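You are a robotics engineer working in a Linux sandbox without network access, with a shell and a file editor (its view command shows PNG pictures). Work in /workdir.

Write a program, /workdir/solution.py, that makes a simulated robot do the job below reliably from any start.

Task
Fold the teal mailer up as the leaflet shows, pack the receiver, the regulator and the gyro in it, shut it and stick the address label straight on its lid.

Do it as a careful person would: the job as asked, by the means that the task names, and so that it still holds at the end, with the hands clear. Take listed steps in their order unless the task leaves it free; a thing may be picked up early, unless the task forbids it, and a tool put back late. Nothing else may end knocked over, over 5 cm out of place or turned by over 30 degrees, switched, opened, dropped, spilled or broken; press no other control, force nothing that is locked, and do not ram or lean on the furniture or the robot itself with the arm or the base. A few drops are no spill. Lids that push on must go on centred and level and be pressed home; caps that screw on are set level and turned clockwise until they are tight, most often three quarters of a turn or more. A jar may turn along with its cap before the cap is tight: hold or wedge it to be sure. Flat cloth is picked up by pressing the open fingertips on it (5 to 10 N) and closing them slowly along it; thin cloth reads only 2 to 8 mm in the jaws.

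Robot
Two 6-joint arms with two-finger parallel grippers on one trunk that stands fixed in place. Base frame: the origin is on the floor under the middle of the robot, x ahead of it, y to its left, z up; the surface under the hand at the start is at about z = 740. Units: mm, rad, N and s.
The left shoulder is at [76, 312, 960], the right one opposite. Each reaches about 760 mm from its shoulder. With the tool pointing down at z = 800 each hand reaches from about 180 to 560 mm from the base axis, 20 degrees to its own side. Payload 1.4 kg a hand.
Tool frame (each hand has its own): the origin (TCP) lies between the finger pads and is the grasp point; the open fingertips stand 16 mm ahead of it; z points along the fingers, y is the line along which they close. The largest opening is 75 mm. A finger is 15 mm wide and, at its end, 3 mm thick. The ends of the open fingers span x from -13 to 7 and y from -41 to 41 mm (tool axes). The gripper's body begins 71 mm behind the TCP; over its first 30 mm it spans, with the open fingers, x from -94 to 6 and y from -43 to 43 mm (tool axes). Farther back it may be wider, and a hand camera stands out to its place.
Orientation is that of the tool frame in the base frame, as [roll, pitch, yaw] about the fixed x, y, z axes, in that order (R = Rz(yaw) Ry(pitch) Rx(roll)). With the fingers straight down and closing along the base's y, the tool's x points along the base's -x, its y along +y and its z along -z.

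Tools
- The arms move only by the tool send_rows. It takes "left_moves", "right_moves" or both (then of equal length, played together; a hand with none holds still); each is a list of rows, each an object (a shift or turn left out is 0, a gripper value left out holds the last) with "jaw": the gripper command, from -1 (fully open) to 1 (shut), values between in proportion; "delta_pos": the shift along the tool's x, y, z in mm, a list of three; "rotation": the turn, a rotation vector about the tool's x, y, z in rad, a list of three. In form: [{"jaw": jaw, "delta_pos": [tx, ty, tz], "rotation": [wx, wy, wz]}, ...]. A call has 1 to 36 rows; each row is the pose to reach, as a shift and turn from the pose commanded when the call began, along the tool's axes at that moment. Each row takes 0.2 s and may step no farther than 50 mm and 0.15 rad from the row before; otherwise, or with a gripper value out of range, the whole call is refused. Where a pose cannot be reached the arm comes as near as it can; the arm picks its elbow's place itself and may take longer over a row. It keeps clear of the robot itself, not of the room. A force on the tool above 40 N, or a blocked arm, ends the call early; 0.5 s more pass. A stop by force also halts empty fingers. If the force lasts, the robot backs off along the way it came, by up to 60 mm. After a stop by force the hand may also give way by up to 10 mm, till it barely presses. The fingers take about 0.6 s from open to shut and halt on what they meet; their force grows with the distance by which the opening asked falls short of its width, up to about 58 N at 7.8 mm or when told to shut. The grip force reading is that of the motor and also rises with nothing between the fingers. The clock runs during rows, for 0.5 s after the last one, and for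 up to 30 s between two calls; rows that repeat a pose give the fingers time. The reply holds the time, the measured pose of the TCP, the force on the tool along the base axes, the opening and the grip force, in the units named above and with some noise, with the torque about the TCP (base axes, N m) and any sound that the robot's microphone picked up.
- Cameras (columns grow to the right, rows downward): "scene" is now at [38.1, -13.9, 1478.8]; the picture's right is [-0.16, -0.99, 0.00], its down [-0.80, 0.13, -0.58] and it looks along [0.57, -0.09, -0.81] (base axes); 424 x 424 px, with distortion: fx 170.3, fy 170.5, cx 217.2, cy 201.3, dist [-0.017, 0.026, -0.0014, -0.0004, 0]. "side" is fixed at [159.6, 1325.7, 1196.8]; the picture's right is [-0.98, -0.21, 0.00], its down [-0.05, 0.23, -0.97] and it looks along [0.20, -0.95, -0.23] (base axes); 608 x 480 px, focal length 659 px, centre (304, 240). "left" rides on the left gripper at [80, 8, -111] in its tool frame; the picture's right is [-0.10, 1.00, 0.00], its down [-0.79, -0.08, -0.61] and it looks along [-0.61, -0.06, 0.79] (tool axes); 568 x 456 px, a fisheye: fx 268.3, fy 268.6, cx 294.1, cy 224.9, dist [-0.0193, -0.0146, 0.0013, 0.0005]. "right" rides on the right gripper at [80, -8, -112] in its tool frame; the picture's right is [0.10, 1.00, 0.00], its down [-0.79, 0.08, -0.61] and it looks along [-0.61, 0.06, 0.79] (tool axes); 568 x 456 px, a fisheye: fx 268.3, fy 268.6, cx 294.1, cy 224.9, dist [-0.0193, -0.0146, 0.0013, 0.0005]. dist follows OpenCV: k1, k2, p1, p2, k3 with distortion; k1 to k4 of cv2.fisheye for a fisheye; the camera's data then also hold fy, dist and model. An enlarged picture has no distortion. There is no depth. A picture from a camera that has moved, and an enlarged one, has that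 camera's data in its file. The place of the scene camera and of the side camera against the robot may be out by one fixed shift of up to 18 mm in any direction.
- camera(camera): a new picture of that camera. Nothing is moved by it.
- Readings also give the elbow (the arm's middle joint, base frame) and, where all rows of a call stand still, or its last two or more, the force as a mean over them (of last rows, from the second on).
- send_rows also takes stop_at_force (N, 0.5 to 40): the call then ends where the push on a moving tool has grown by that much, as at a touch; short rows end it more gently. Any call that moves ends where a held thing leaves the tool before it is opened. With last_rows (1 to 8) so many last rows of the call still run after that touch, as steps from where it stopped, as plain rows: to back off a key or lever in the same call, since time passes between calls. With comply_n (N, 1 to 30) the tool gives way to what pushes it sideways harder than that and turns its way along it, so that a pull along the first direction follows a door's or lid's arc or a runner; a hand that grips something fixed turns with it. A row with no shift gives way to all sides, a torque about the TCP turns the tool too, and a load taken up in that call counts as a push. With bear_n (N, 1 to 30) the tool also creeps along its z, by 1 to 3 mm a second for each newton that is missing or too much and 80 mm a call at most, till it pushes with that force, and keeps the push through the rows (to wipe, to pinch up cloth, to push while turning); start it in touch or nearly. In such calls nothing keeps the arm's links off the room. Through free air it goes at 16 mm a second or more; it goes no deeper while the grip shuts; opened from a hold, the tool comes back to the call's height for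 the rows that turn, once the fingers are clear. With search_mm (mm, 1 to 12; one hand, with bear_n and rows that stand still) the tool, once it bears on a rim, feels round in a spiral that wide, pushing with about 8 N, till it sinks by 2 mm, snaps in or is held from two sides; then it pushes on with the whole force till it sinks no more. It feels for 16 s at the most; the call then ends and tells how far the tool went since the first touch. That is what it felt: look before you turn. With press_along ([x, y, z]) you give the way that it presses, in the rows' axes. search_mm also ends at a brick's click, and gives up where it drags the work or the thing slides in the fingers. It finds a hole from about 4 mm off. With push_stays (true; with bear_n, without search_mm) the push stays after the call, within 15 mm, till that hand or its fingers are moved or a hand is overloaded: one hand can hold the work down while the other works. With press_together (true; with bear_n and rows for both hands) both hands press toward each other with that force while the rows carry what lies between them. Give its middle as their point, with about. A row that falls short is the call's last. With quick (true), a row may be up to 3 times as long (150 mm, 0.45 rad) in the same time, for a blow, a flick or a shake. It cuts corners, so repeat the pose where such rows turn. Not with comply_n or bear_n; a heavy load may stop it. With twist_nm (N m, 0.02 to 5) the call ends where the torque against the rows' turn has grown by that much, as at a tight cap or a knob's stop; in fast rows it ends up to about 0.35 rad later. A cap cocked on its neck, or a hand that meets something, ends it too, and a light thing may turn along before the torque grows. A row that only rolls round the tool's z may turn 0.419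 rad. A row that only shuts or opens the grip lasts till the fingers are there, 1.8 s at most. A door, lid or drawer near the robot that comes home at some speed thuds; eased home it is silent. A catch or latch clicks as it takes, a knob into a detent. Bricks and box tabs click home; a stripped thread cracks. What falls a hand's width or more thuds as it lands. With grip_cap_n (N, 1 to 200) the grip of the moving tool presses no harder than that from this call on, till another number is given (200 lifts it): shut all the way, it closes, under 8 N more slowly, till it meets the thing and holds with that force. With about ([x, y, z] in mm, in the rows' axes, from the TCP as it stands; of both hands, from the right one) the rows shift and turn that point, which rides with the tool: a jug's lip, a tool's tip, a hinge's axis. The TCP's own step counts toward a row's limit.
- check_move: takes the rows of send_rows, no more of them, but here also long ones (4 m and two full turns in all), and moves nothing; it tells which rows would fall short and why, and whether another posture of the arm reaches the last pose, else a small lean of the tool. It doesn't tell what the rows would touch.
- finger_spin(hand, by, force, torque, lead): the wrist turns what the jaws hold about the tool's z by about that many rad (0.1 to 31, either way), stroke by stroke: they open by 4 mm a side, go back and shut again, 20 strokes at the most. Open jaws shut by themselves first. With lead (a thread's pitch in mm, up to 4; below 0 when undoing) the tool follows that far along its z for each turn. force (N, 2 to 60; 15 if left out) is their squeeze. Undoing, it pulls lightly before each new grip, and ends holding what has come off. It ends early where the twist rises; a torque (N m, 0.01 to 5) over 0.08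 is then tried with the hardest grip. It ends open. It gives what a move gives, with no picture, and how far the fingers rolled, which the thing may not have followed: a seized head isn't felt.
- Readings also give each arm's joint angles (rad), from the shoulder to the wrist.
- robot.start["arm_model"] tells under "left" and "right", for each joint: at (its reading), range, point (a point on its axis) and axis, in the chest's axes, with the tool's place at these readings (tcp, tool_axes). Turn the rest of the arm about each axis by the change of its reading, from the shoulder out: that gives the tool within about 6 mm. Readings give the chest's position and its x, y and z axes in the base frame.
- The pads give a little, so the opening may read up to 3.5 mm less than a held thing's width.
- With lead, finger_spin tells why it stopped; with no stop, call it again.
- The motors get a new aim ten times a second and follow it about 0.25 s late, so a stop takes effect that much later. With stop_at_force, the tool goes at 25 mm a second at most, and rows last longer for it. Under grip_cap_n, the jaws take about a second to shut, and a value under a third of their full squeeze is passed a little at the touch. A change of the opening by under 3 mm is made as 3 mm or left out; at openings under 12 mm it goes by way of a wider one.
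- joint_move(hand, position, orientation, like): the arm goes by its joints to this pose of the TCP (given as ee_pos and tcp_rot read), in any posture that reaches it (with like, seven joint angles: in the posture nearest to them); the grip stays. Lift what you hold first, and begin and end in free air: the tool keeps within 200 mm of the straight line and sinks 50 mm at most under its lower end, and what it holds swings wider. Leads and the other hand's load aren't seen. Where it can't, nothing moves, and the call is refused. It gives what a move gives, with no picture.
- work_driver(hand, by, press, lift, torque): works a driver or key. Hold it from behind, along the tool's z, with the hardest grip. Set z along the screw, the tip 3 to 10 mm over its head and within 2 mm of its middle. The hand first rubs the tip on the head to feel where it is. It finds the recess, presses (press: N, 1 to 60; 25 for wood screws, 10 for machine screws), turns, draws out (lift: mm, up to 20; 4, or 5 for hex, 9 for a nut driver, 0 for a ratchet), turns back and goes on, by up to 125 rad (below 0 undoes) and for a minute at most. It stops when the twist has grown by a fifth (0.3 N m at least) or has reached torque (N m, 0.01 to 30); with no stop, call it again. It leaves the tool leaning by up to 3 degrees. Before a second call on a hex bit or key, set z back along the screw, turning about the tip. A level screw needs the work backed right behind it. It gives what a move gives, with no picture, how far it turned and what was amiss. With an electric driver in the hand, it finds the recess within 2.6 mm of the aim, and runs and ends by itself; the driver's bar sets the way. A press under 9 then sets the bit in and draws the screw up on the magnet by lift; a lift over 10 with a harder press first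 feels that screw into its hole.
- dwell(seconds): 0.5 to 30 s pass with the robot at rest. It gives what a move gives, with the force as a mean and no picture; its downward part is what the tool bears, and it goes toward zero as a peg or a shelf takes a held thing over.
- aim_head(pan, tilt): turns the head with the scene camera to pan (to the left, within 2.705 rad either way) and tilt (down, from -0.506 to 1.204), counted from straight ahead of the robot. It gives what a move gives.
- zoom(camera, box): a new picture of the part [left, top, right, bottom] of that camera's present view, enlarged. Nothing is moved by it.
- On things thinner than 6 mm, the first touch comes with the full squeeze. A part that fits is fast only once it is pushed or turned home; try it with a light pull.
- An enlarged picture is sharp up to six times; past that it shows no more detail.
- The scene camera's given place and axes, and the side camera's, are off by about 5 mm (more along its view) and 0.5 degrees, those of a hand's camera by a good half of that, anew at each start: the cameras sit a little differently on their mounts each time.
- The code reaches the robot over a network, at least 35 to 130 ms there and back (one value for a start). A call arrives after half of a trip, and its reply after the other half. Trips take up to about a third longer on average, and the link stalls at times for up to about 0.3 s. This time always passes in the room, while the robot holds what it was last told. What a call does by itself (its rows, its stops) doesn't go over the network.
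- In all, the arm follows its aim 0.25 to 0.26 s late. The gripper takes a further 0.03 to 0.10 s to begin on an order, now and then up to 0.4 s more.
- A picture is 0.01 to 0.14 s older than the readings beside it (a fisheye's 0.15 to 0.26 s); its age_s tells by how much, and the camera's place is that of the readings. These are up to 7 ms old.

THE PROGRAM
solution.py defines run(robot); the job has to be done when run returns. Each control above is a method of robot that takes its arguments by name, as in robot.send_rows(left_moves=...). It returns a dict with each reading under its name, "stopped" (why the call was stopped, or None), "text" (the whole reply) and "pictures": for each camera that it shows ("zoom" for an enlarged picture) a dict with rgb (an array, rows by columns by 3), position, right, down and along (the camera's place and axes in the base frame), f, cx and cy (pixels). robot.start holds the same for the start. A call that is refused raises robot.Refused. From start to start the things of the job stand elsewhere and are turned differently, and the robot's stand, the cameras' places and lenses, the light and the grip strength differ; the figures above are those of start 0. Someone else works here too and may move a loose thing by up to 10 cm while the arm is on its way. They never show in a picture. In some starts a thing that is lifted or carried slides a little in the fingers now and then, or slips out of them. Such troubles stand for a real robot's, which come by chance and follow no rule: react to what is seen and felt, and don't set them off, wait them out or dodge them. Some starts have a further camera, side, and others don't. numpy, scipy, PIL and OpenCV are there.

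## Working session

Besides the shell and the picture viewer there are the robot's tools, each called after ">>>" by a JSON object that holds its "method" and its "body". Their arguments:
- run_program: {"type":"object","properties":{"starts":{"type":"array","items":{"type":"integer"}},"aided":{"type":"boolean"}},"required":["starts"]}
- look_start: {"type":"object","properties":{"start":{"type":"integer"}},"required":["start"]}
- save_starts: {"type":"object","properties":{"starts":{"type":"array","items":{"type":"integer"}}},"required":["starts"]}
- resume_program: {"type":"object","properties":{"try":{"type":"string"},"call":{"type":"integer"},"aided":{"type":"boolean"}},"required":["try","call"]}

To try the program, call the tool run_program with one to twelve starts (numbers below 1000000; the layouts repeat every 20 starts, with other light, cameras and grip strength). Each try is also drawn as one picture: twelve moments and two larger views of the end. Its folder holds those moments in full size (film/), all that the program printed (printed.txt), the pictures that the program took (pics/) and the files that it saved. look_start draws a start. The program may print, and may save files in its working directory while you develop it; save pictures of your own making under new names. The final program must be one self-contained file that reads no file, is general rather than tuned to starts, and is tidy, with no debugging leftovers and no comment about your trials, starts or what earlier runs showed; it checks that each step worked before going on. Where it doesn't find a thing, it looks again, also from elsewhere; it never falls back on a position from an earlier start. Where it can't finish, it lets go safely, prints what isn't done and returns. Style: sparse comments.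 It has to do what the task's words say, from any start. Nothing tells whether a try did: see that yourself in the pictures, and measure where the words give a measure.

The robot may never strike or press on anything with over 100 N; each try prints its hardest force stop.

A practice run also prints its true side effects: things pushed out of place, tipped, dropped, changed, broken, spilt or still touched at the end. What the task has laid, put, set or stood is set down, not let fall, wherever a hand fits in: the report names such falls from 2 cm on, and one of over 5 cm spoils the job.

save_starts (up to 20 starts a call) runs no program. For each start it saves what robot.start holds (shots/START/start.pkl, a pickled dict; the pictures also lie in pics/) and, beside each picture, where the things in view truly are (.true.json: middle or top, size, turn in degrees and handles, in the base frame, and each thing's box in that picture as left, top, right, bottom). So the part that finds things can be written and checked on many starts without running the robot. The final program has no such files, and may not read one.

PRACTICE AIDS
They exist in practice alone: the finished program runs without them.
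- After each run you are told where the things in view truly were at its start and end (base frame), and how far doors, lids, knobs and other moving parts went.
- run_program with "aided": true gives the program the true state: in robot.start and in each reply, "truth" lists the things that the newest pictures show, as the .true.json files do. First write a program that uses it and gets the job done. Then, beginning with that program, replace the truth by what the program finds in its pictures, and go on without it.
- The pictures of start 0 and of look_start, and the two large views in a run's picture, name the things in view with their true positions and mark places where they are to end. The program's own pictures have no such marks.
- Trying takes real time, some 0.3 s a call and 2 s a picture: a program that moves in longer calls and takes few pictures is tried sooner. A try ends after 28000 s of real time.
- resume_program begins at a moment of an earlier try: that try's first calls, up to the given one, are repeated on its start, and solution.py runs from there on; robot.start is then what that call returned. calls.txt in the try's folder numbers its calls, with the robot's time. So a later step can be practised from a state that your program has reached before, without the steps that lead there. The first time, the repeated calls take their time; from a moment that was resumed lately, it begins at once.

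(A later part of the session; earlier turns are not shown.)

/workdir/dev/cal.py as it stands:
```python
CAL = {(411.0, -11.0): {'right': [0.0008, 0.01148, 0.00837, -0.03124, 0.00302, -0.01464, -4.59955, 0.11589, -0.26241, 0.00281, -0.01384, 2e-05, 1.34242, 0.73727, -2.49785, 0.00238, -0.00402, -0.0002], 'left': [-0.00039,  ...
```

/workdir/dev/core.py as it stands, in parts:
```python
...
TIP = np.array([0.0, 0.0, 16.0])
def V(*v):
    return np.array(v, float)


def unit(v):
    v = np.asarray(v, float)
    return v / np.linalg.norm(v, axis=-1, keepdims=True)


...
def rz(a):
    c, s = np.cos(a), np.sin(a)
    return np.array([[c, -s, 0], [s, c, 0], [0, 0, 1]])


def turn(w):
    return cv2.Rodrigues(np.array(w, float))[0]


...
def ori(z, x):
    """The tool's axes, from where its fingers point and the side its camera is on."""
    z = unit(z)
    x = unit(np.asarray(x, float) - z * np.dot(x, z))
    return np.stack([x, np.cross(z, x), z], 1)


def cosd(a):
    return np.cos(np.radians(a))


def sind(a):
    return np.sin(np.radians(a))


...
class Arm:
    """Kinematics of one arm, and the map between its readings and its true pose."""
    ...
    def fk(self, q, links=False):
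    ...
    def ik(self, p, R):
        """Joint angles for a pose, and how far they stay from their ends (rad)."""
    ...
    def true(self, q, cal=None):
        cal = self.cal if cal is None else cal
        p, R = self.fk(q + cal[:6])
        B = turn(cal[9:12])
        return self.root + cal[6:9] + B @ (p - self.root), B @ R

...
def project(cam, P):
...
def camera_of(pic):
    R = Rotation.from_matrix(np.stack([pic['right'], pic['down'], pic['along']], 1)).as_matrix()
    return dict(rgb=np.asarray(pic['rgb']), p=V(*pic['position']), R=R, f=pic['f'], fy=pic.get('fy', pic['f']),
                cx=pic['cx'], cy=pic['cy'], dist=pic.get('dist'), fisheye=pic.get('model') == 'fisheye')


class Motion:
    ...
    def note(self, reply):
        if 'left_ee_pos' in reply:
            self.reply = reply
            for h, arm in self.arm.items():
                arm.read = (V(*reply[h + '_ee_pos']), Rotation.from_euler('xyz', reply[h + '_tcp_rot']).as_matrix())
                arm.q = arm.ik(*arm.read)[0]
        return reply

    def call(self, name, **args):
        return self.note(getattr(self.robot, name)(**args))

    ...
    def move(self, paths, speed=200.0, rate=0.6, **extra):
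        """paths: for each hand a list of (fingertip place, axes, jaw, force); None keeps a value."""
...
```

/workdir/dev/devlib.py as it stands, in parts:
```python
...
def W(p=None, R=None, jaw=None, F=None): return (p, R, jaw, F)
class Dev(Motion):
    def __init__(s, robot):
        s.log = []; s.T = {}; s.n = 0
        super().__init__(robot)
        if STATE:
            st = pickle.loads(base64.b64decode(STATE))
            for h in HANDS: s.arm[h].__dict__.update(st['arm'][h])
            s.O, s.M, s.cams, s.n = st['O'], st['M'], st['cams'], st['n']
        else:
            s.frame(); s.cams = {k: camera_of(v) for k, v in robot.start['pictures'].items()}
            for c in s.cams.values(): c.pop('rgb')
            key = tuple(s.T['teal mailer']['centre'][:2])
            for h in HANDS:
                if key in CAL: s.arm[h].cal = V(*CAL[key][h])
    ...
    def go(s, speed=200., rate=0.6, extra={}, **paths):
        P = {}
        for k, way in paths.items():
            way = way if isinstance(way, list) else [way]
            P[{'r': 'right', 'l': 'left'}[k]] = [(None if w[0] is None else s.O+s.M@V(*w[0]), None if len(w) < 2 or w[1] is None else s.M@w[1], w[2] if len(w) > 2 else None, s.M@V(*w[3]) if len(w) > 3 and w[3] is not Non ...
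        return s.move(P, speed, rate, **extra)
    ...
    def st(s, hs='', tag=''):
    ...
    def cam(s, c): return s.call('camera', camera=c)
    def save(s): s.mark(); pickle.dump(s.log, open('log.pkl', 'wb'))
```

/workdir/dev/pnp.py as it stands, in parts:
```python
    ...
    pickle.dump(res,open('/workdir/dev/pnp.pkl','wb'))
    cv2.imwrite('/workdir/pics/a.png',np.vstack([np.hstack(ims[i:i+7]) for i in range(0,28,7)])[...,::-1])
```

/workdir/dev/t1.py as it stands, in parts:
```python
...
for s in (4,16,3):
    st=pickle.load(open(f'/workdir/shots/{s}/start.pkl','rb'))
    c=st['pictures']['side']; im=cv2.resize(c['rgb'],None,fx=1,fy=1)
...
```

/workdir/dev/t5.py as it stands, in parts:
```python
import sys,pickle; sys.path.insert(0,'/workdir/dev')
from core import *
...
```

```bash
cd /workdir && cat runs/016_start12/calls.txt | tail -3; cat > dev/e6.py <<'E'
def run(robot):
    b = Dev(robot)
    def T(a): return ori((-sind(a),0,-cosd(a)),(0,-1,0))
    Y = -82
    b.go(r=[W((150,Y,80)),W((60,Y,80)),W((60,Y,35))]); b.st('r')
    b.go(r=[W((90,Y,38)),W((118,Y,32))], speed=30); b.st('r','45')
    b.go(r=[W((90,Y,38)),W((70,Y,35))], speed=30); b.st('r','rel')
    b.go(r=[W((90,Y,38)),W((118,Y,32)),W((128,Y,15)),W((130,Y,3))], speed=30); b.st('r','0')
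    b.go(r=[W((128,Y,15)),W((118,Y,32)),W((90,Y,38)),W((70,Y,35))], speed=30); b.st('r','rel')
    b.call('dwell', seconds=5); b.st('r', 'dwell')
    b.go(r=W((70,Y,120)), l=W((-40,Y,20),F=(0,0,0)))
    b.move({'right': [(V(300,-330,950), ori((0,0,-1),(-1,0,0)), 1)], 'left': [(V(330,330,850), ori((0,0,-1),(-1,0,0)), 1)]})
    for x, jaw in (((-1,0,0),1), ((0,1,0),1), ((0,1,0),-1), ((0,1,0),-.3)):
        b.move({'left': [(V(330,330,850), ori((0,0,-1),x), jaw)]}); b.call('dwell', seconds=1)
        c = b.cams['side']; u = project(c, V(330,330,990)); half = 200*c['f']/np.linalg.norm(V(330,330,990)-c['p'])
        b.call('zoom', camera='side', box=[float(u[0]-half), float(u[1]-half), float(u[0]+half), float(u[1]+half)])
    b.save()
E
./mk dev/e6.py 16 39
```

```text
37 106.4 s dwell
38 137.0 s dwell
39 137.1 s camera
```

>>> {"method": "resume_program", "body": {"try": "016_start12", "call": 39, "aided": true}}

```text
start 12: the program ran to its end; ended at 175 s after 20 calls; force stops 0; side effects: none; picture: runs/017_start12/film.png
truly, at the start (base frame, mm): teal mailer middle [411.0, -11.0, 741.0], turned -71.0 degrees; receiver middle [618.0, 360.0, 752.0], turned -156.0 degrees; teal mailer inside top [415.0, -10.0, 743.0], turned -71.0 degrees; regulator middle [584.0, 427.0, 753.0], turned -149.0 degrees; gyro middle [652.0, 294.0, 752.0], turned -147.0 degrees; address label middle [442.0, -373.0, 815.0], turned -59.0 degrees; sunscreen middle [365.0, 585.0, 781.0], turned -100.0 degrees; stopwatch middle [364.0, 666.0, 748.0], turned -75.0 degrees; label feeder middle [483.0, -348.0, 777.0], turned -59.0 degrees; field tray middle [495.0, 630.0, 755.0], turned 0.0 degrees; teal mailer right front ear middle [365.0, -147.0, 741.0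], turned to -0.0 degrees (shut 90.0, open 0.0); teal mailer right inner wall middle [473.0, -195.0, 741.0], turned to 0.0 degrees (shut 90.0, open 0.0); teal mailer right wall top middle [462.0, -163.0, 741.0], turned to 0.0 degrees (shut 90.0, open 0.0); teal mailer right outer wall middle [451.0, -129.0, 741.0], turned to -0.0 degrees (shut 90.0, open 0.0); teal mailer front wall middle [328.0, -39.0, 741.0], turned to 0.0 degrees (shut 90.0, open 0.0)
truly, at the end (base frame, mm): teal mailer middle [410.0, -10.0, 742.0], turned -72.0 degrees; receiver middle [618.0, 360.0, 752.0], turned -156.0 degrees; teal mailer inside top [414.0, -9.0, 743.0], turned -72.0 degrees; regulator middle [584.0, 427.0, 753.0], turned -149.0 degrees; gyro middle [652.0, 294.0, 752.0], turned -147.0 degrees; address label middle [442.0, -373.0, 815.0], turned -59.0 degrees; teal mailer left inner wall middle [349.0, 174.0, 742.0], turned to -0.0 degrees (shut 90.0, open 0.0); teal mailer left wall top middle [360.0, 142.0, 742.0], turned to -0.0 degrees (shut 90.0, open 0.0); teal mailer left outer wall middle [371.0, 108.0, 742.0], turned to 0.0 degrees (shut 90.0, open 0.0); label feeder middle [483.0, -348.0, 777.0], turned -59.0 degrees; teal mailer left back ear middle [457.0, 126.0, 742.0], turned to 0.0 degrees (shut 90.0, open 0.0); sunscreen middle [365.0, 585.0, 781.0], turned -100.0 degrees; teal mailer left front ear middle [292.0, 72.0, 742.0], turned to 0.1 degrees (shut 90.0, open 0.0); teal mailer right front ear middle [363.0, -143.0, 755.0], turned to 31.9 degrees (shut 90.0, open 0.0); teal mailer left lid wing middle [543.0, 145.0, 742.0], turned to 0.0 degrees (shut 90.0, open 0.0); spares tray middle [618.0, 360.0, 746.0], turned -153.0 degrees
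truly, parts that move: teal mailer right front ear turns from 90 (shut) to 0 (open) degrees: -0 at the start, -0 to 167.1 on the way, 31.9 at the end; teal mailer right inner wall turns from 90 (shut) to 0 (open) degrees: 0 at the start, 0 to 0 on the way, -0 at the end; teal mailer right wall top turns from 90 (shut) to 0 (open) degrees: 0 at the start, 0 to 0 on the way, -0 at the end; teal mailer right outer wall turns from 90 (shut) to 0 (open) degrees: -0 at the start, -0 to -0 on the way, 0 at the end; teal mailer front wall turns from 90 (shut) to 0 (open) degrees: 0 at the start, 0 to 0 on the way, 0 at the end; teal mailer left front ear turns from 90 (shut) to 0 (open) degrees: -0 at the start, -0 to 0.1 on the way, 0.1 at the end; teal mailer left outer wall turns from 90 (shut) to 0 (open) degrees: -0 at the start, -0 to -0 on the way, 0 at the end; teal mailer left wall top turns from 90 (shut) to 0 (open) degrees: 0 at the start, 0 to 0 on the way, -0 at the end
[40]   r[ 58 -84  34] d[2 2 1] F[ 0 -1  1] box[0 0 2] 0 t0 Rfe=87
[41] 45  r[117 -84  30] d[1 2 2] F[-1  1  0] box[0 0 2] 0 t0 Rfe=45
[42] rel  r[ 68 -85  35] d[2 3 0] F[ 0 -2  1] box[0 0 2] 0 t0 Rfe=68
[43] 0  r[129 -83   2] d[1 1 1] F[-1 -1  2] box[0 0 2] 0 t0 
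[44] rel  r[ 70 -85  33] d[0 3 2] F[ 1 -3  1] box[0 0 2] 0 t0 Rfe=32
[45] dwell  r[ 70 -85  33] d[0 3 2] F[ 0 -1  0] box[0 0 2] 0 t0 Rfe=32
MARK 59
```

```bash
cd /workdir && cat > dev/t6.py <<'E'
import sys,pickle; sys.path.insert(0,'/workdir/dev')
from core import *
from cal import CAL
L=pickle.load(open('runs/017_start12/log.pkl','rb')); ims=[]
a=Arm('left'); a.cal=V(*CAL[(411.,-11.)]['left'])
for n,k,r in L:
    if 'left_ee_pos' in r: last=r
    if n=='zoom':
        c=camera_of(r['pictures']['zoom']); q=a.ik(V(*last['left_ee_pos']),Rotation.from_euler('xyz',last['left_tcp_rot']).as_matrix())[0]
        p,R=a.true(q); ax=0 if abs(R[0,0])>.7 else 1
        u,v=np.meshgrid(np.arange(-150,150,.625),np.arange(-330,40,.625)); P=p+u[...,None]*R[:,ax]+v[...,None]*R[:,2]
        if ax==1: P=P-20*R[:,0]
        U=project(c,P).astype(np.float32)-.5; im=cv2.remap(c['rgb'],U[...,0],U[...,1],cv2.INTER_CUBIC)
        im=(255*(im/255.)**.55).astype(np.uint8)
        for t in range(-150,150,50): x=int((t+150)*1.6); im[::4,x]=(255,0,0); cv2.putText(im,str(t),(x,10),0,.35,(255,0,0))
        for t in range(-300,40,50): y=int((t+330)*1.6); im[y,::4]=(255,0,0); cv2.putText(im,str(t),(0,y),0,.35,(255,0,0))
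        ims.append(im); print(ax,last['left_gripper_width'])
cv2.imwrite('pics/a.png',np.hstack(ims)[...,::-1])
E
python3 dev/t6.py
```

```text
0 0.0
1 0.0
1 74.9
1 49.0
```

View /workdir/pics/a.png

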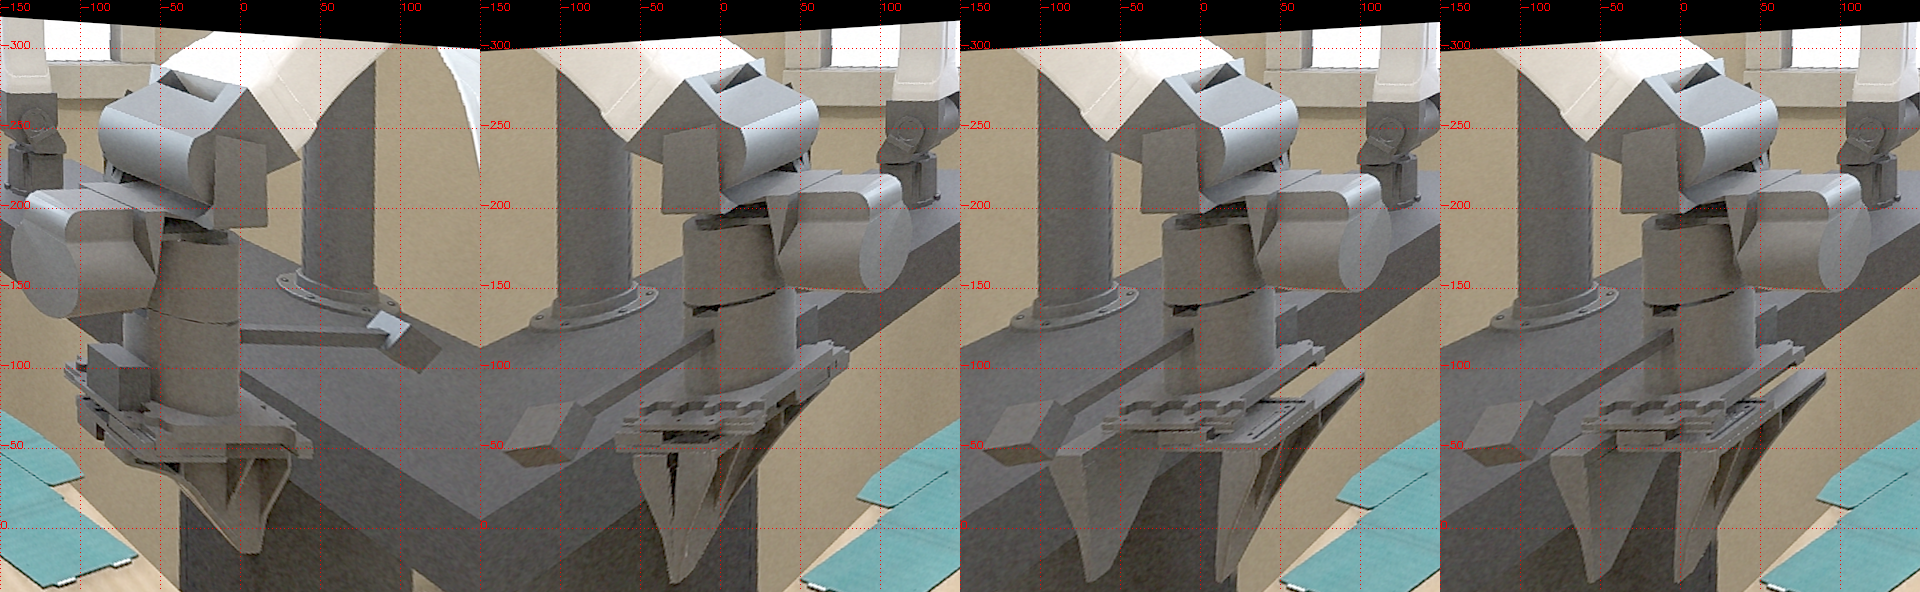

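```bash
cd /workdir && cat > dev/e6.py <<'E'
def run(robot):
    b = Dev(robot)
    def T(a): return ori((-sind(a),0,-cosd(a)),(0,-1,0))
    VL = ori((0.35,0,-0.87),(0,-1,0))
    Y = -82
    c = b.cams['side']; P = V(330,330,930); ray = unit(P-c['p']); e = unit(np.cross(ray,V(0,0,1))); z = np.cross(ray,e)
    for x, jaw in ((e,1), (-ray,1), (-ray,-1)):
        R = ori(z,x); b.move({'left': [(P+R@V(10,0,50), R, jaw)]}); b.call('dwell', seconds=1)
        u = project(c, P); half = 130*c['f']/np.linalg.norm(P-c['p'])
        b.call('zoom', camera='side', box=[float(u[0]-half), float(u[1]-half), float(u[0]+half), float(u[1]+half)])
    b.go(r=((155,Y,150),T(0),1), l=((-40,Y,150),VL,1))
    b.go(r=((155,Y,12),), l=((-40,Y,15),))
    b.go(r=((155,Y,8),), l=((-40,Y,2),), speed=10)
    b.go(l=W(F=(0,0,-12))); b.cam('right')
    for k in range(2):
        b.go(r=[W((90+35,Y,8)),W((90+20,Y,20)),W((90+2,Y,35))], speed=30); b.st('r','90')
        b.go(r=[W((90+35,Y,15)),W((90+55,Y,8))], speed=30); b.st('r','rel')
        b.go(r=[W((150,Y,80)),W((80,Y,80)),W((80,Y,35))])
        b.go(r=[W((90,Y,38)),W((122,Y,28))], speed=30); b.st('r','back')
        b.go(r=[W((90,Y,38)),W((70,Y,35))], speed=30); b.st('r','rel')
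        b.go(r=[W((70,Y,80)),W((155,Y,80)),W((155,Y,8))])
    b.go(r=[W((90+35,Y,8)),W((90+20,Y,20)),W((90+2,Y,35))], speed=30); b.st('r','90')
    b.go(r=[W((90+35,Y,15)),W((90+55,Y,8))], speed=30); b.st('r','rel')
    b.go(r=[W((90+35,Y,8)),W((90+20,Y,20)),W((90+2,Y,35))], speed=30); b.st('r','90')
    b.go(r=[W((90+35,Y,15)),W((90+55,Y,8))], speed=30); b.st('r','rel')
    b.save()
E
./mk dev/e6.py 17 59
cat > dev/t6.py <<'E'
import sys,pickle; sys.path.insert(0,'/workdir/dev')
from core import *
from cal import CAL
L=pickle.load(open('runs/018_start12/log.pkl','rb')); ims=[]
a=Arm('left'); a.cal=V(*CAL[(411.,-11.)]['left'])
for n,k,r in L:
    if 'left_ee_pos' in r: last=r
    if n=='zoom':
        c=camera_of(r['pictures']['zoom']); q=a.ik(V(*last['left_ee_pos']),Rotation.from_euler('xyz',last['left_tcp_rot']).as_matrix())[0]
        p,R=a.true(q); ax=0 if abs(R[0,0])>.7 else 1
        u,v=np.meshgrid(np.arange(-125,125,.4),np.arange(-160,40,.4)); P=p+u[...,None]*R[:,ax]+v[...,None]*R[:,2]
        U=project(c,P).astype(np.float32)-.5; im=cv2.remap(c['rgb'],U[...,0],U[...,1],cv2.INTER_CUBIC)
        im=(255*(im/255.)**.55).astype(np.uint8)
        for t in range(-120,125,20): x=int((t+125)*2.5); im[::4,x]=(255,0,0); cv2.putText(im,str(t),(x,10),0,.35,(255,0,0))
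        for t in range(-140,40,20): y=int((t+160)*2.5); im[y,::4]=(255,0,0); cv2.putText(im,str(t),(0,y),0,.35,(255,0,0))
        ims.append(im); print(ax,last['left_gripper_width'])
cv2.imwrite('pics/a.png',np.hstack(ims)[...,::-1])
E
```

```text
(no output)
```

>>> {"method": "resume_program", "body": {"try": "017_start12", "call": 59, "aided": true}}

```text
start 12: the program ran to its end; ended at 239 s after 30 calls; force stops 0; side effects: ml box front is still touched; picture: runs/018_start12/film.png
truly, at the start (base frame, mm): teal mailer middle [411.0, -11.0, 741.0], turned -71.0 degrees; receiver middle [618.0, 360.0, 752.0], turned -156.0 degrees; teal mailer inside top [415.0, -10.0, 743.0], turned -71.0 degrees; regulator middle [584.0, 427.0, 753.0], turned -149.0 degrees; gyro middle [652.0, 294.0, 752.0], turned -147.0 degrees; address label middle [442.0, -373.0, 815.0], turned -59.0 degrees; sunscreen middle [365.0, 585.0, 781.0], turned -100.0 degrees; stopwatch middle [364.0, 666.0, 748.0], turned -75.0 degrees; label feeder middle [483.0, -348.0, 777.0], turned -59.0 degrees; field tray middle [495.0, 630.0, 755.0], turned 0.0 degrees; teal mailer right front ear middle [365.0, -147.0, 741.0], turned to -0.0 degrees (shut 90.0, open 0.0); teal mailer right inner wall middle [473.0, -195.0, 741.0], turned to 0.0 degrees (shut 90.0, open 0.0); teal mailer right wall top middle [462.0, -163.0, 741.0], turned to 0.0 degrees (shut 90.0, open 0.0); teal mailer right outer wall middle [451.0, -129.0, 741.0], turned to -0.0 degrees (shut 90.0, open 0.0); teal mailer front wall middle [328.0, -39.0, 741.0], turned to 0.0 degrees (shut 90.0, open 0.0)
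truly, at the end (base frame, mm): teal mailer middle [411.0, -10.0, 742.0], turned -72.0 degrees; receiver middle [618.0, 360.0, 752.0], turned -156.0 degrees; teal mailer inside top [414.0, -9.0, 743.0], turned -72.0 degrees; regulator middle [584.0, 427.0, 753.0], turned -149.0 degrees; gyro middle [652.0, 294.0, 752.0], turned -147.0 degrees; address label middle [442.0, -373.0, 815.0], turned -59.0 degrees; teal mailer right front ear middle [362.0, -138.0, 761.0], turned to 51.2 degrees (shut 90.0, open 0.0); teal mailer front wall middle [327.0, -38.0, 741.0], turned to 0.0 degrees (shut 90.0, open 0.0); teal mailer left front ear middle [292.0, 72.0, 742.0], turned to 0.1 degrees (shut 90.0, open 0.0); teal mailer right wall top middle [461.0, -162.0, 742.0], turned to -0.0 degrees (shut 90.0, open 0.0); teal mailer right outer wall middle [450.0, -129.0, 742.0], turned to 0.0 degrees (shut 90.0, open 0.0); teal mailer right inner wall middle [472.0, -195.0, 742.0], turned to -0.0 degrees (shut 90.0, open 0.0); teal mailer left outer wall middle [371.0, 108.0, 742.0], turned to 0.0 degrees (shut 90.0, open 0.0); teal mailer left wall top middle [360.0, 141.0, 742.0], turned to -0.0 degrees (shut 90.0, open 0.0); teal mailer left inner wall middle [349.0, 174.0, 742.0], turned to -0.0 degrees (shut 90.0, open 0.0); teal mailer right back ear middle [529.0, -92.0, 742.0], turned to -0.0 degrees (shut 90.0, open 0.0)
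truly, parts that move: teal mailer right front ear turns from 90 (shut) to 0 (open) degrees: -0 at the start, -0 to 91.6 on the way, 51.2 at the end; teal mailer right inner wall turns from 90 (shut) to 0 (open) degrees: 0 at the start, 0 to 0 on the way, -0 at the end; teal mailer right wall top turns from 90 (shut) to 0 (open) degrees: 0 at the start, 0 to 0 on the way, -0 at the end; teal mailer right outer wall turns from 90 (shut) to 0 (open) degrees: -0 at the start, -0 to -0 on the way, 0 at the end; teal mailer front wall turns from 90 (shut) to 0 (open) degrees: 0 at the start, 0 to 0 on the way, 0 at the end; teal mailer left front ear turns from 90 (shut) to 0 (open) degrees: 0.1 at the start, 0.1 to 0.1 on the way, 0.1 at the end; teal mailer left outer wall turns from 90 (shut) to 0 (open) degrees: 0 at the start, 0 to 0 on the way, 0 at the end; teal mailer left wall top turns from 90 (shut) to 0 (open) degrees: -0 at the start, -0 to -0 on the way, -0 at the end
[74] 90  r[ 93 -84  33] d[-1  2  2] F[ 1  1 -2] box[-1  0  2] -1 t0 Rfe=92
[75] rel  r[145 -84   5] d[0 2 3] F[0 0 0] box[-1  0  2] -1 t0 Rfe=51
[77] back  r[121 -83  27] d[1 1 1] F[ 0 -1  2] box[-1  0  2] -1 t0 Rfe=38
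[78] rel  r[ 69 -85  34] d[1 3 1] F[ 0 -1  1] box[-1  0  2] -1 t0 Rfe=38
[80] 90  r[ 94 -84  33] d[-2  2  2] F[ 1 -1 -1] box[-1  0  2] -1 t0 Rfe=91
[81] rel  r[145 -85   6] d[0 3 2] F[0 1 1] box[-1  0  2] -1 t0 Rfe=51
[83] back  r[121 -84  26] d[1 2 2] F[0 1 1] box[-1  0  2] -1 t0 Rfe=36
[84] rel  r[ 69 -85  34] d[1 3 1] F[ 0 -2 -1] box[-1  0  2] -1 t0 Rfe=36
[86] 90  r[ 94 -83  33] d[-2  1  2] F[ 1  2 -1] box[-1  0  2] -1 t0 Rfe=91
[87] rel  r[144 -84   8] d[1 2 0] F[1 0 2] box[-1  0  2] -1 t0 Rfe=51
[88] 90  r[ 94 -85  34] d[-2  3  1] F[ 0 -1  0] box[-1  0  2] -1 t0 Rfe=90
[89] rel  r[145 -85   6] d[0 3 2] F[1 2 0] box[-1  0  2] -1 t0 Rfe=51
MARK 89
```

```bash
cd /workdir && python3 dev/t6.py
```

```text
0 0.0
1 0.0
1 74.9
```

View /workdir/pics/a.png

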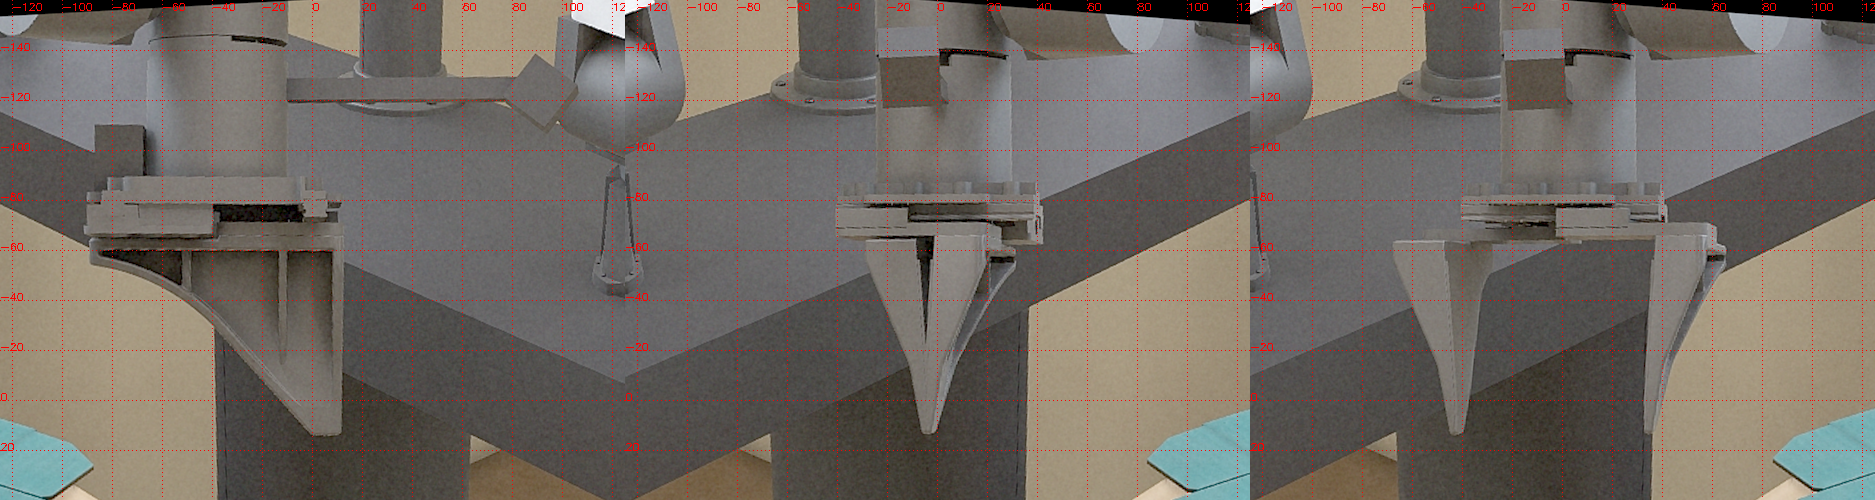

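```bash
cd /workdir && cat > dev/t7.py <<'E'
import sys,pickle,json,glob; sys.path.insert(0,'/workdir/dev')
from core import *
ims=[]
for s in range(20):
    st=pickle.load(open(f'shots/{s}/start.pkl','rb')); c=camera_of(st['pictures']['scene'])
    X,Y=np.meshgrid(np.arange(900,50,-3.),np.arange(600,-600,-3.),indexing='ij'); P=np.stack([X,Y,X*0+742],-1)
    U=project(c,P).astype(np.float32)-.5; im=cv2.remap(c['rgb'],U[...,0],U[...,1],cv2.INTER_CUBIC)
    for x in (160,380,600): im[int((900-x)/3),::5]=(255,0,0)
    for y in (-300,0,300): im[::5,int((600-y)/3)]=(255,0,0)
    cv2.putText(im,str(s),(3,15),0,.6,(255,255,0),2); ims.append(im)
cv2.imwrite('pics/a.png',np.vstack([np.hstack(ims[i:i+5]) for i in range(0,20,5)])[...,::-1])
E
python3 dev/t7.py
```

```text
(no output)
```

View /workdir/pics/a.png

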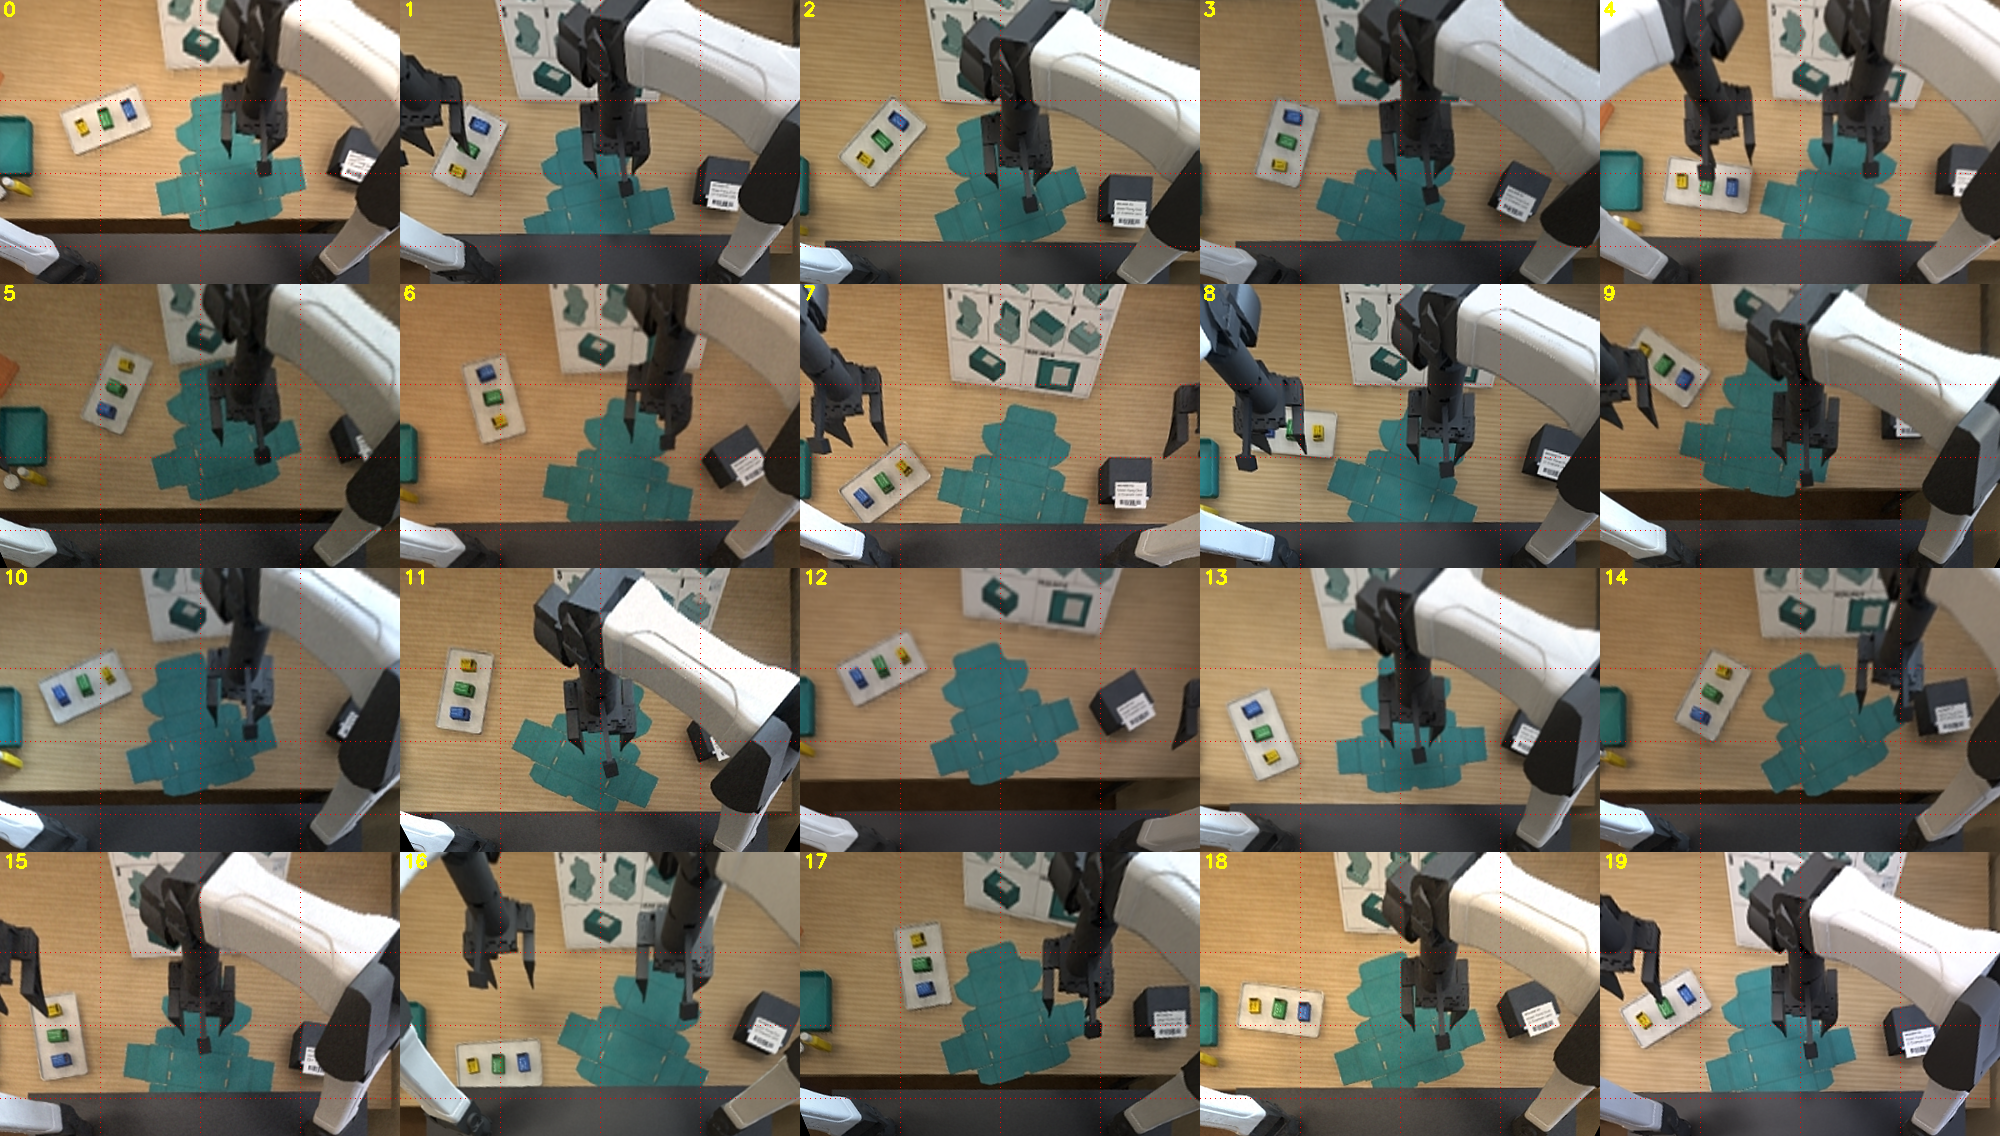

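```bash
cd /workdir && cat > dev/box.py <<'E'
# ---------------------------------------------------------------- the mailer
# Its frame: the middle of the base on the table, x along it to the right, y toward the lid.

CARD = 3.0
FRONT, SIDE, EAR, LID, TUCK, WING, TOP, INNER = 56.5, 93.2, 90.0, 119.1, 228.4, 83.0, 156.3, 163.05


def both(half):
    return half + [(-x, y) for x, y in half[::-1]]


def make_panels():
    """For each panel: its parent, a point of its crease, the way it extends, its flat outline."""
    ear = [(90, 60), (138.6, 60), (142.2, 63.5), (142.2, 101.5), (117.4, 115.4), (90, 117.5)]
    wing = [(83, 121.5), (95, 125), (108, 132), (121, 145.3), (135.4, 167.8), (135.4, 203), (83, 221.7)]
    panels = {
        'base': (None, (0, 0), (0, 1), both([(SIDE, -FRONT), (SIDE, FRONT)])),
        'front': ('base', (0, -FRONT), (0, -1), both([(4, -109), (10, -114), (11, -119.3), (90, -119.3), (90, -FRONT)])),
        'back': ('base', (0, FRONT), (0, 1), both([(90, FRONT), (90, LID)])),
        'lid': ('back', (0, LID), (0, 1), both([(82.7, LID), (82.7, TUCK)])),
        'tuck': ('lid', (0, TUCK), (0, 1), both([(77, TUCK), (77, 266), (74.5, 275), (67, 282.5), (58, 285)]))}
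    for s, tag in ((1, '+'), (-1, '-')):
        for name, parent, at, outline in (
                ('front ear', 'front', EAR, [(x, -y) for x, y in ear[::-1]]), ('back ear', 'back', EAR, ear),
                ('wing', 'lid', WING, wing),
                ('outer', 'base', SIDE, [(SIDE, -56.8), (TOP, -56.8), (TOP, 56.8), (SIDE, 56.8)]),
                ('top', 'outer' + tag, TOP, [(TOP, -53.3), (INNER, -53.3), (INNER, 53.3), (TOP, 53.3)]),
                ('inner', 'top' + tag, INNER, [(INNER, -53.3), (224, -50.7), (224, 50.7), (INNER, 53.3)])):
            panels[name + tag] = (parent, (s * at, 0), (s, 0), [(s * x, y) for x, y in outline[::s]])
    return panels


PANELS = make_panels()


def fold(angles):
    """For each panel the turn and shift that take its flat points to their places."""
    frames = {}
    for name, (parent, at, way, _) in PANELS.items():
        R, t = frames.get(parent, (np.eye(3), np.zeros(3)))
        Q = turn(V(way[1], -way[0], 0) * np.radians(angles.get(name, 0)))
        c = V(*at, CARD / 2)
        frames[name] = (R @ Q, t + R @ (c - Q @ c))
    return frames


def folded(panel, point, angles):
    R, t = fold(angles)[panel]
    return R @ V(*point) + t


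E
cat > dev/geo.py <<'E'
"""offline checks: hand shape, distances, drawing"""
import sys; sys.path.insert(0,'/workdir/dev')
exec(open('/workdir/dev/core.py').read()+open('/workdir/dev/box.py').read())
from scipy.spatial import cKDTree
np.set_printoptions(precision=1, suppress=True, linewidth=200)
def _finger():
    P=[]
    for z in np.arange(16,-59,-4.):
        x0=np.interp(-z,[-16,32,43,53],[-6,-48,-60,-94]); t=np.interp(-z,[-16,12,60],[3,7,25])
        for x in np.linspace(x0,6.5,max(int((6.5-x0)/5),2)+1): P+=[(x,0,z),(x,t,z)]
        for y in np.arange(0,t,5): P+=[(x0,y,z),(6.5,y,z)]
    return np.array(P)
FING=_finger()
def _box(lo,hi,d=8):
    g=np.stack(np.meshgrid(*[np.linspace(a,b,int((b-a)/d)+2) for a,b in zip(lo,hi)],indexing='ij'),-1).reshape(-1,3)
    return g[((g==lo)|(g==hi)).any(1)]
def _cyl(a,b,r,d=9):
    a,b=V(*a),V(*b); z=unit(b-a); x=unit(np.cross(z,[.3,.5,.81])); y=np.cross(z,x)
    return np.array([a+(b-a)*t+r*(np.cos(u)*x+np.sin(u)*y) for t in np.linspace(0,1,int(np.linalg.norm(b-a)/d)+2) for u in np.arange(0,6.28,d/r)]+[a,b])
BODY=np.vstack([_box((-94,-43,-86),(6,43,-60)),_cyl((-44,0,-86),(-44,0,-195),29),_box((-92,-15,-108),(-72,15,-86))])
CAMB=np.vstack([_box((-15,-5,-126),(80,5,-116)),_box((74,-18,-134),(100,18,-106))])
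def parts(arm,q,width):
    p,R,sh,el,wr,hub,mo=arm.fk(q,True)
    f=np.vstack([(FING+[0,width/2,0])*[1,s,1] for s in (1,-1)])
    ac=rz(arm.sign*q[0])[:,1]
    return dict(finger=p+f@R.T, body=p+BODY@R.T, cam=p+CAMB@R.T,
        wrist=np.vstack([_cyl(hub-mo*30,hub-mo*100,31),_cyl(wr-ac*42,wr+ac*42,33),_cyl(wr,hub,40)]), fore=_cyl(wr,el,36,14))
def sheet(angles,d=4):
    out={}
    for n,(R,t) in fold(angles).items():
        o=np.array(PANELS[n][3],np.float32); lo,hi=o.min(0),o.max(0)
        g=[(x,y) for x in np.arange(lo[0],hi[0],d) for y in np.arange(lo[1],hi[1],d) if cv2.pointPolygonTest(o,(float(x),float(y)),False)>0]
        for a,b in zip(o,np.roll(o,1,0)): g+=[a+(b-a)*u for u in np.linspace(0,1,int(np.linalg.norm(b-a)/2)+2)]
        g=np.array(g); out[n]=np.c_[g,np.full(len(g),1.5)]@R.T+t
    return out
def plank(P):
    d=np.maximum(np.abs(P-[0,0,830])-[160,450,30],0); return np.linalg.norm(d,axis=1).min()
def frame(x,y,yaw): return V(x,y,740),rz(np.radians(yaw))
def check(F,angles,tag='',draw=None,**hands):
    """hands: r=(tip,R,width) in the M frame"""
    O,M=F; S=sheet(angles); names=np.concatenate([[n]*len(v) for n,v in S.items()]); T=cKDTree(np.vstack(list(S.values()))); H={}; out=tag
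    for k,(tip,R,w) in hands.items():
        a=Arm({'r':'right','l':'left'}[k]); q,m=a.ik(O+M@V(*tip)-M@R@TIP,M@R); P=parts(a,q,w); j=np.minimum(q-a.LOW,a.HIGH-q).argmin()
        out+=f' | {k} m{np.degrees(m):.0f}(j{j+1}) plank{plank(np.vstack(list(P.values()))):.0f}'
        P={n:(v-O)@M for n,v in P.items()}; H[k]=P
        for n,v in P.items():
            d,i=T.query(v); b=d.argmin()
            if d[b]<15: out+=f' {n}:{names[i[b]]}={d[b]-1.5:.0f}'
            if n!='finger' and v[:,2].min()<15: out+=f' {n}:table={v[:,2].min():.0f}'
    if len(H)==2:
        d=[(cKDTree(v).query(u)[0].min(),n,m) for n,u in H['r'].items() for m,v in H['l'].items()]; d=min(d); out+=f' | gap {d[0]:.0f} {d[1]}-{d[2]}'
    print(out)
    if draw is not None:
        ims=[]
        for A in (V([1,0,0],[0,-1,0],[0,0,1]),V([1,0,0],[0,0,-1],[0,-1,0]),V([0,1,0],[0,0,-1],[1,0,0])):
            im=np.full((330,420,3),255,np.uint8); L=[(np.vstack(list(S.values())),(150,150,0))]+[(v,{'finger':(0,0,200),'cam':(0,160,0)}.get(n,(60,60,60) if k=='r' else (160,100,100))) for k in H for n,v in H[k].items() if n!='fore']
            Q=np.vstack([v@A.T for v,c in L]); C=np.vstack([np.tile(c,(len(v),1)) for v,c in L]); o=Q[:,2].argsort(); u=(Q[o,:2]*.75+[210,165 if A[2,2] else 300]).astype(int); ok=(u>=0).all(1)&(u<[420,330]).all(1)
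            im[u[ok,1],u[ok,0]]=C[o][ok]; cv2.putText(im,tag,(3,12),0,.4,(0,0,0)); ims.append(im)
        draw.append(np.hstack(ims))
def show(draw): cv2.imwrite('/workdir/pics/a.png',np.vstack(draw))
LAY=[(334,-87,-80),(237,4,-77),(294,-36,-70),(259,39,-109),(258,-112,-104),(399,-82,-75),(279,-43,-100),(263,-44,-102),(263,9,-109),(394,142,-101),(356,-23,-76),(333,47,-114),(411,-11,-71),(349,-32,-84),(374,-110,-62),(257,-3,-98),(277,-100,-113),(348,-40,-73),(311,-14,-72),(281,49,-76)]
def mir(tip,z,x,w=0,s=1): m=V(s,1,1); return (V(*tip)*m,ori(V(*z)*m,V(*x)*m),w)
E
cat > dev/t8.py <<'E'
from geo import *
for i,l in enumerate(LAY):
    F=frame(*l); o=f'{i} {l}'
    for s,h in ((1,'right'),(-1,'left')):
        a=Arm(h); o+=' '+h
        for t in (0,15,30,40):
            tip,R,_=mir((80,240,0),(-.14,np.tan(np.radians(t)),-1),(0,-1,0),s=s)
            q,m=a.ik(F[0]+F[1]@(tip-R@TIP),F[1]@R); o+=f' {np.degrees(m):4.0f}'
    print(o)
E
cd dev && python3 t8.py
```

```text
0 (334, -87, -80) right  -57   19   59   67 left  -43   21   54   63
1 (237, 4, -77) right  -11   51   70   69 left   46   69   56   48
2 (294, -36, -70) right  -61   14   58   66 left   40   62   70   61
3 (259, 39, -109) right   46   66   62   54 left  -27   42   68   71
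4 (258, -112, -104) right   44   69   52   42 left  -87  -27   38   57
5 (399, -82, -75) right -136  -65    5   43 left  -80  -27   33   50
6 (279, -43, -100) right   36   62   66   56 left  -53   19   57   65
7 (263, -44, -102) right   42   66   60   50 left  -47   26   60   67
8 (263, 9, -109) right   46   68   59   51 left  -43   31   64   69
9 (394, 142, -101) right -118  -62  -15   26 left -108  -40   34   56
10 (356, -23, -76) right -109  -42   32   54 left  -28   37   64   67
11 (333, 47, -114) right   34   57   71   63 left -102  -34   38   59
12 (411, -11, -71) right -186 -110  -43   -5 left  -56    2   50   62
13 (349, -32, -84) right  -76  -13   49   62 left  -54   14   54   64
14 (374, -110, -62) right -124  -55   20   49 left   -7   42   60   58
15 (257, -3, -98) right   37   63   66   56 left  -12   50   69   70
16 (277, -100, -113) right   47   68   51   41 left -129  -61    5   42
17 (348, -40, -73) right -103  -36   37   58 left  -13   45   66   67
18 (311, -14, -72) right  -81  -16   48   62 left   34   59   74   64
19 (281, 49, -76) right  -71  -10   50   62 left   39   65   62   52
```

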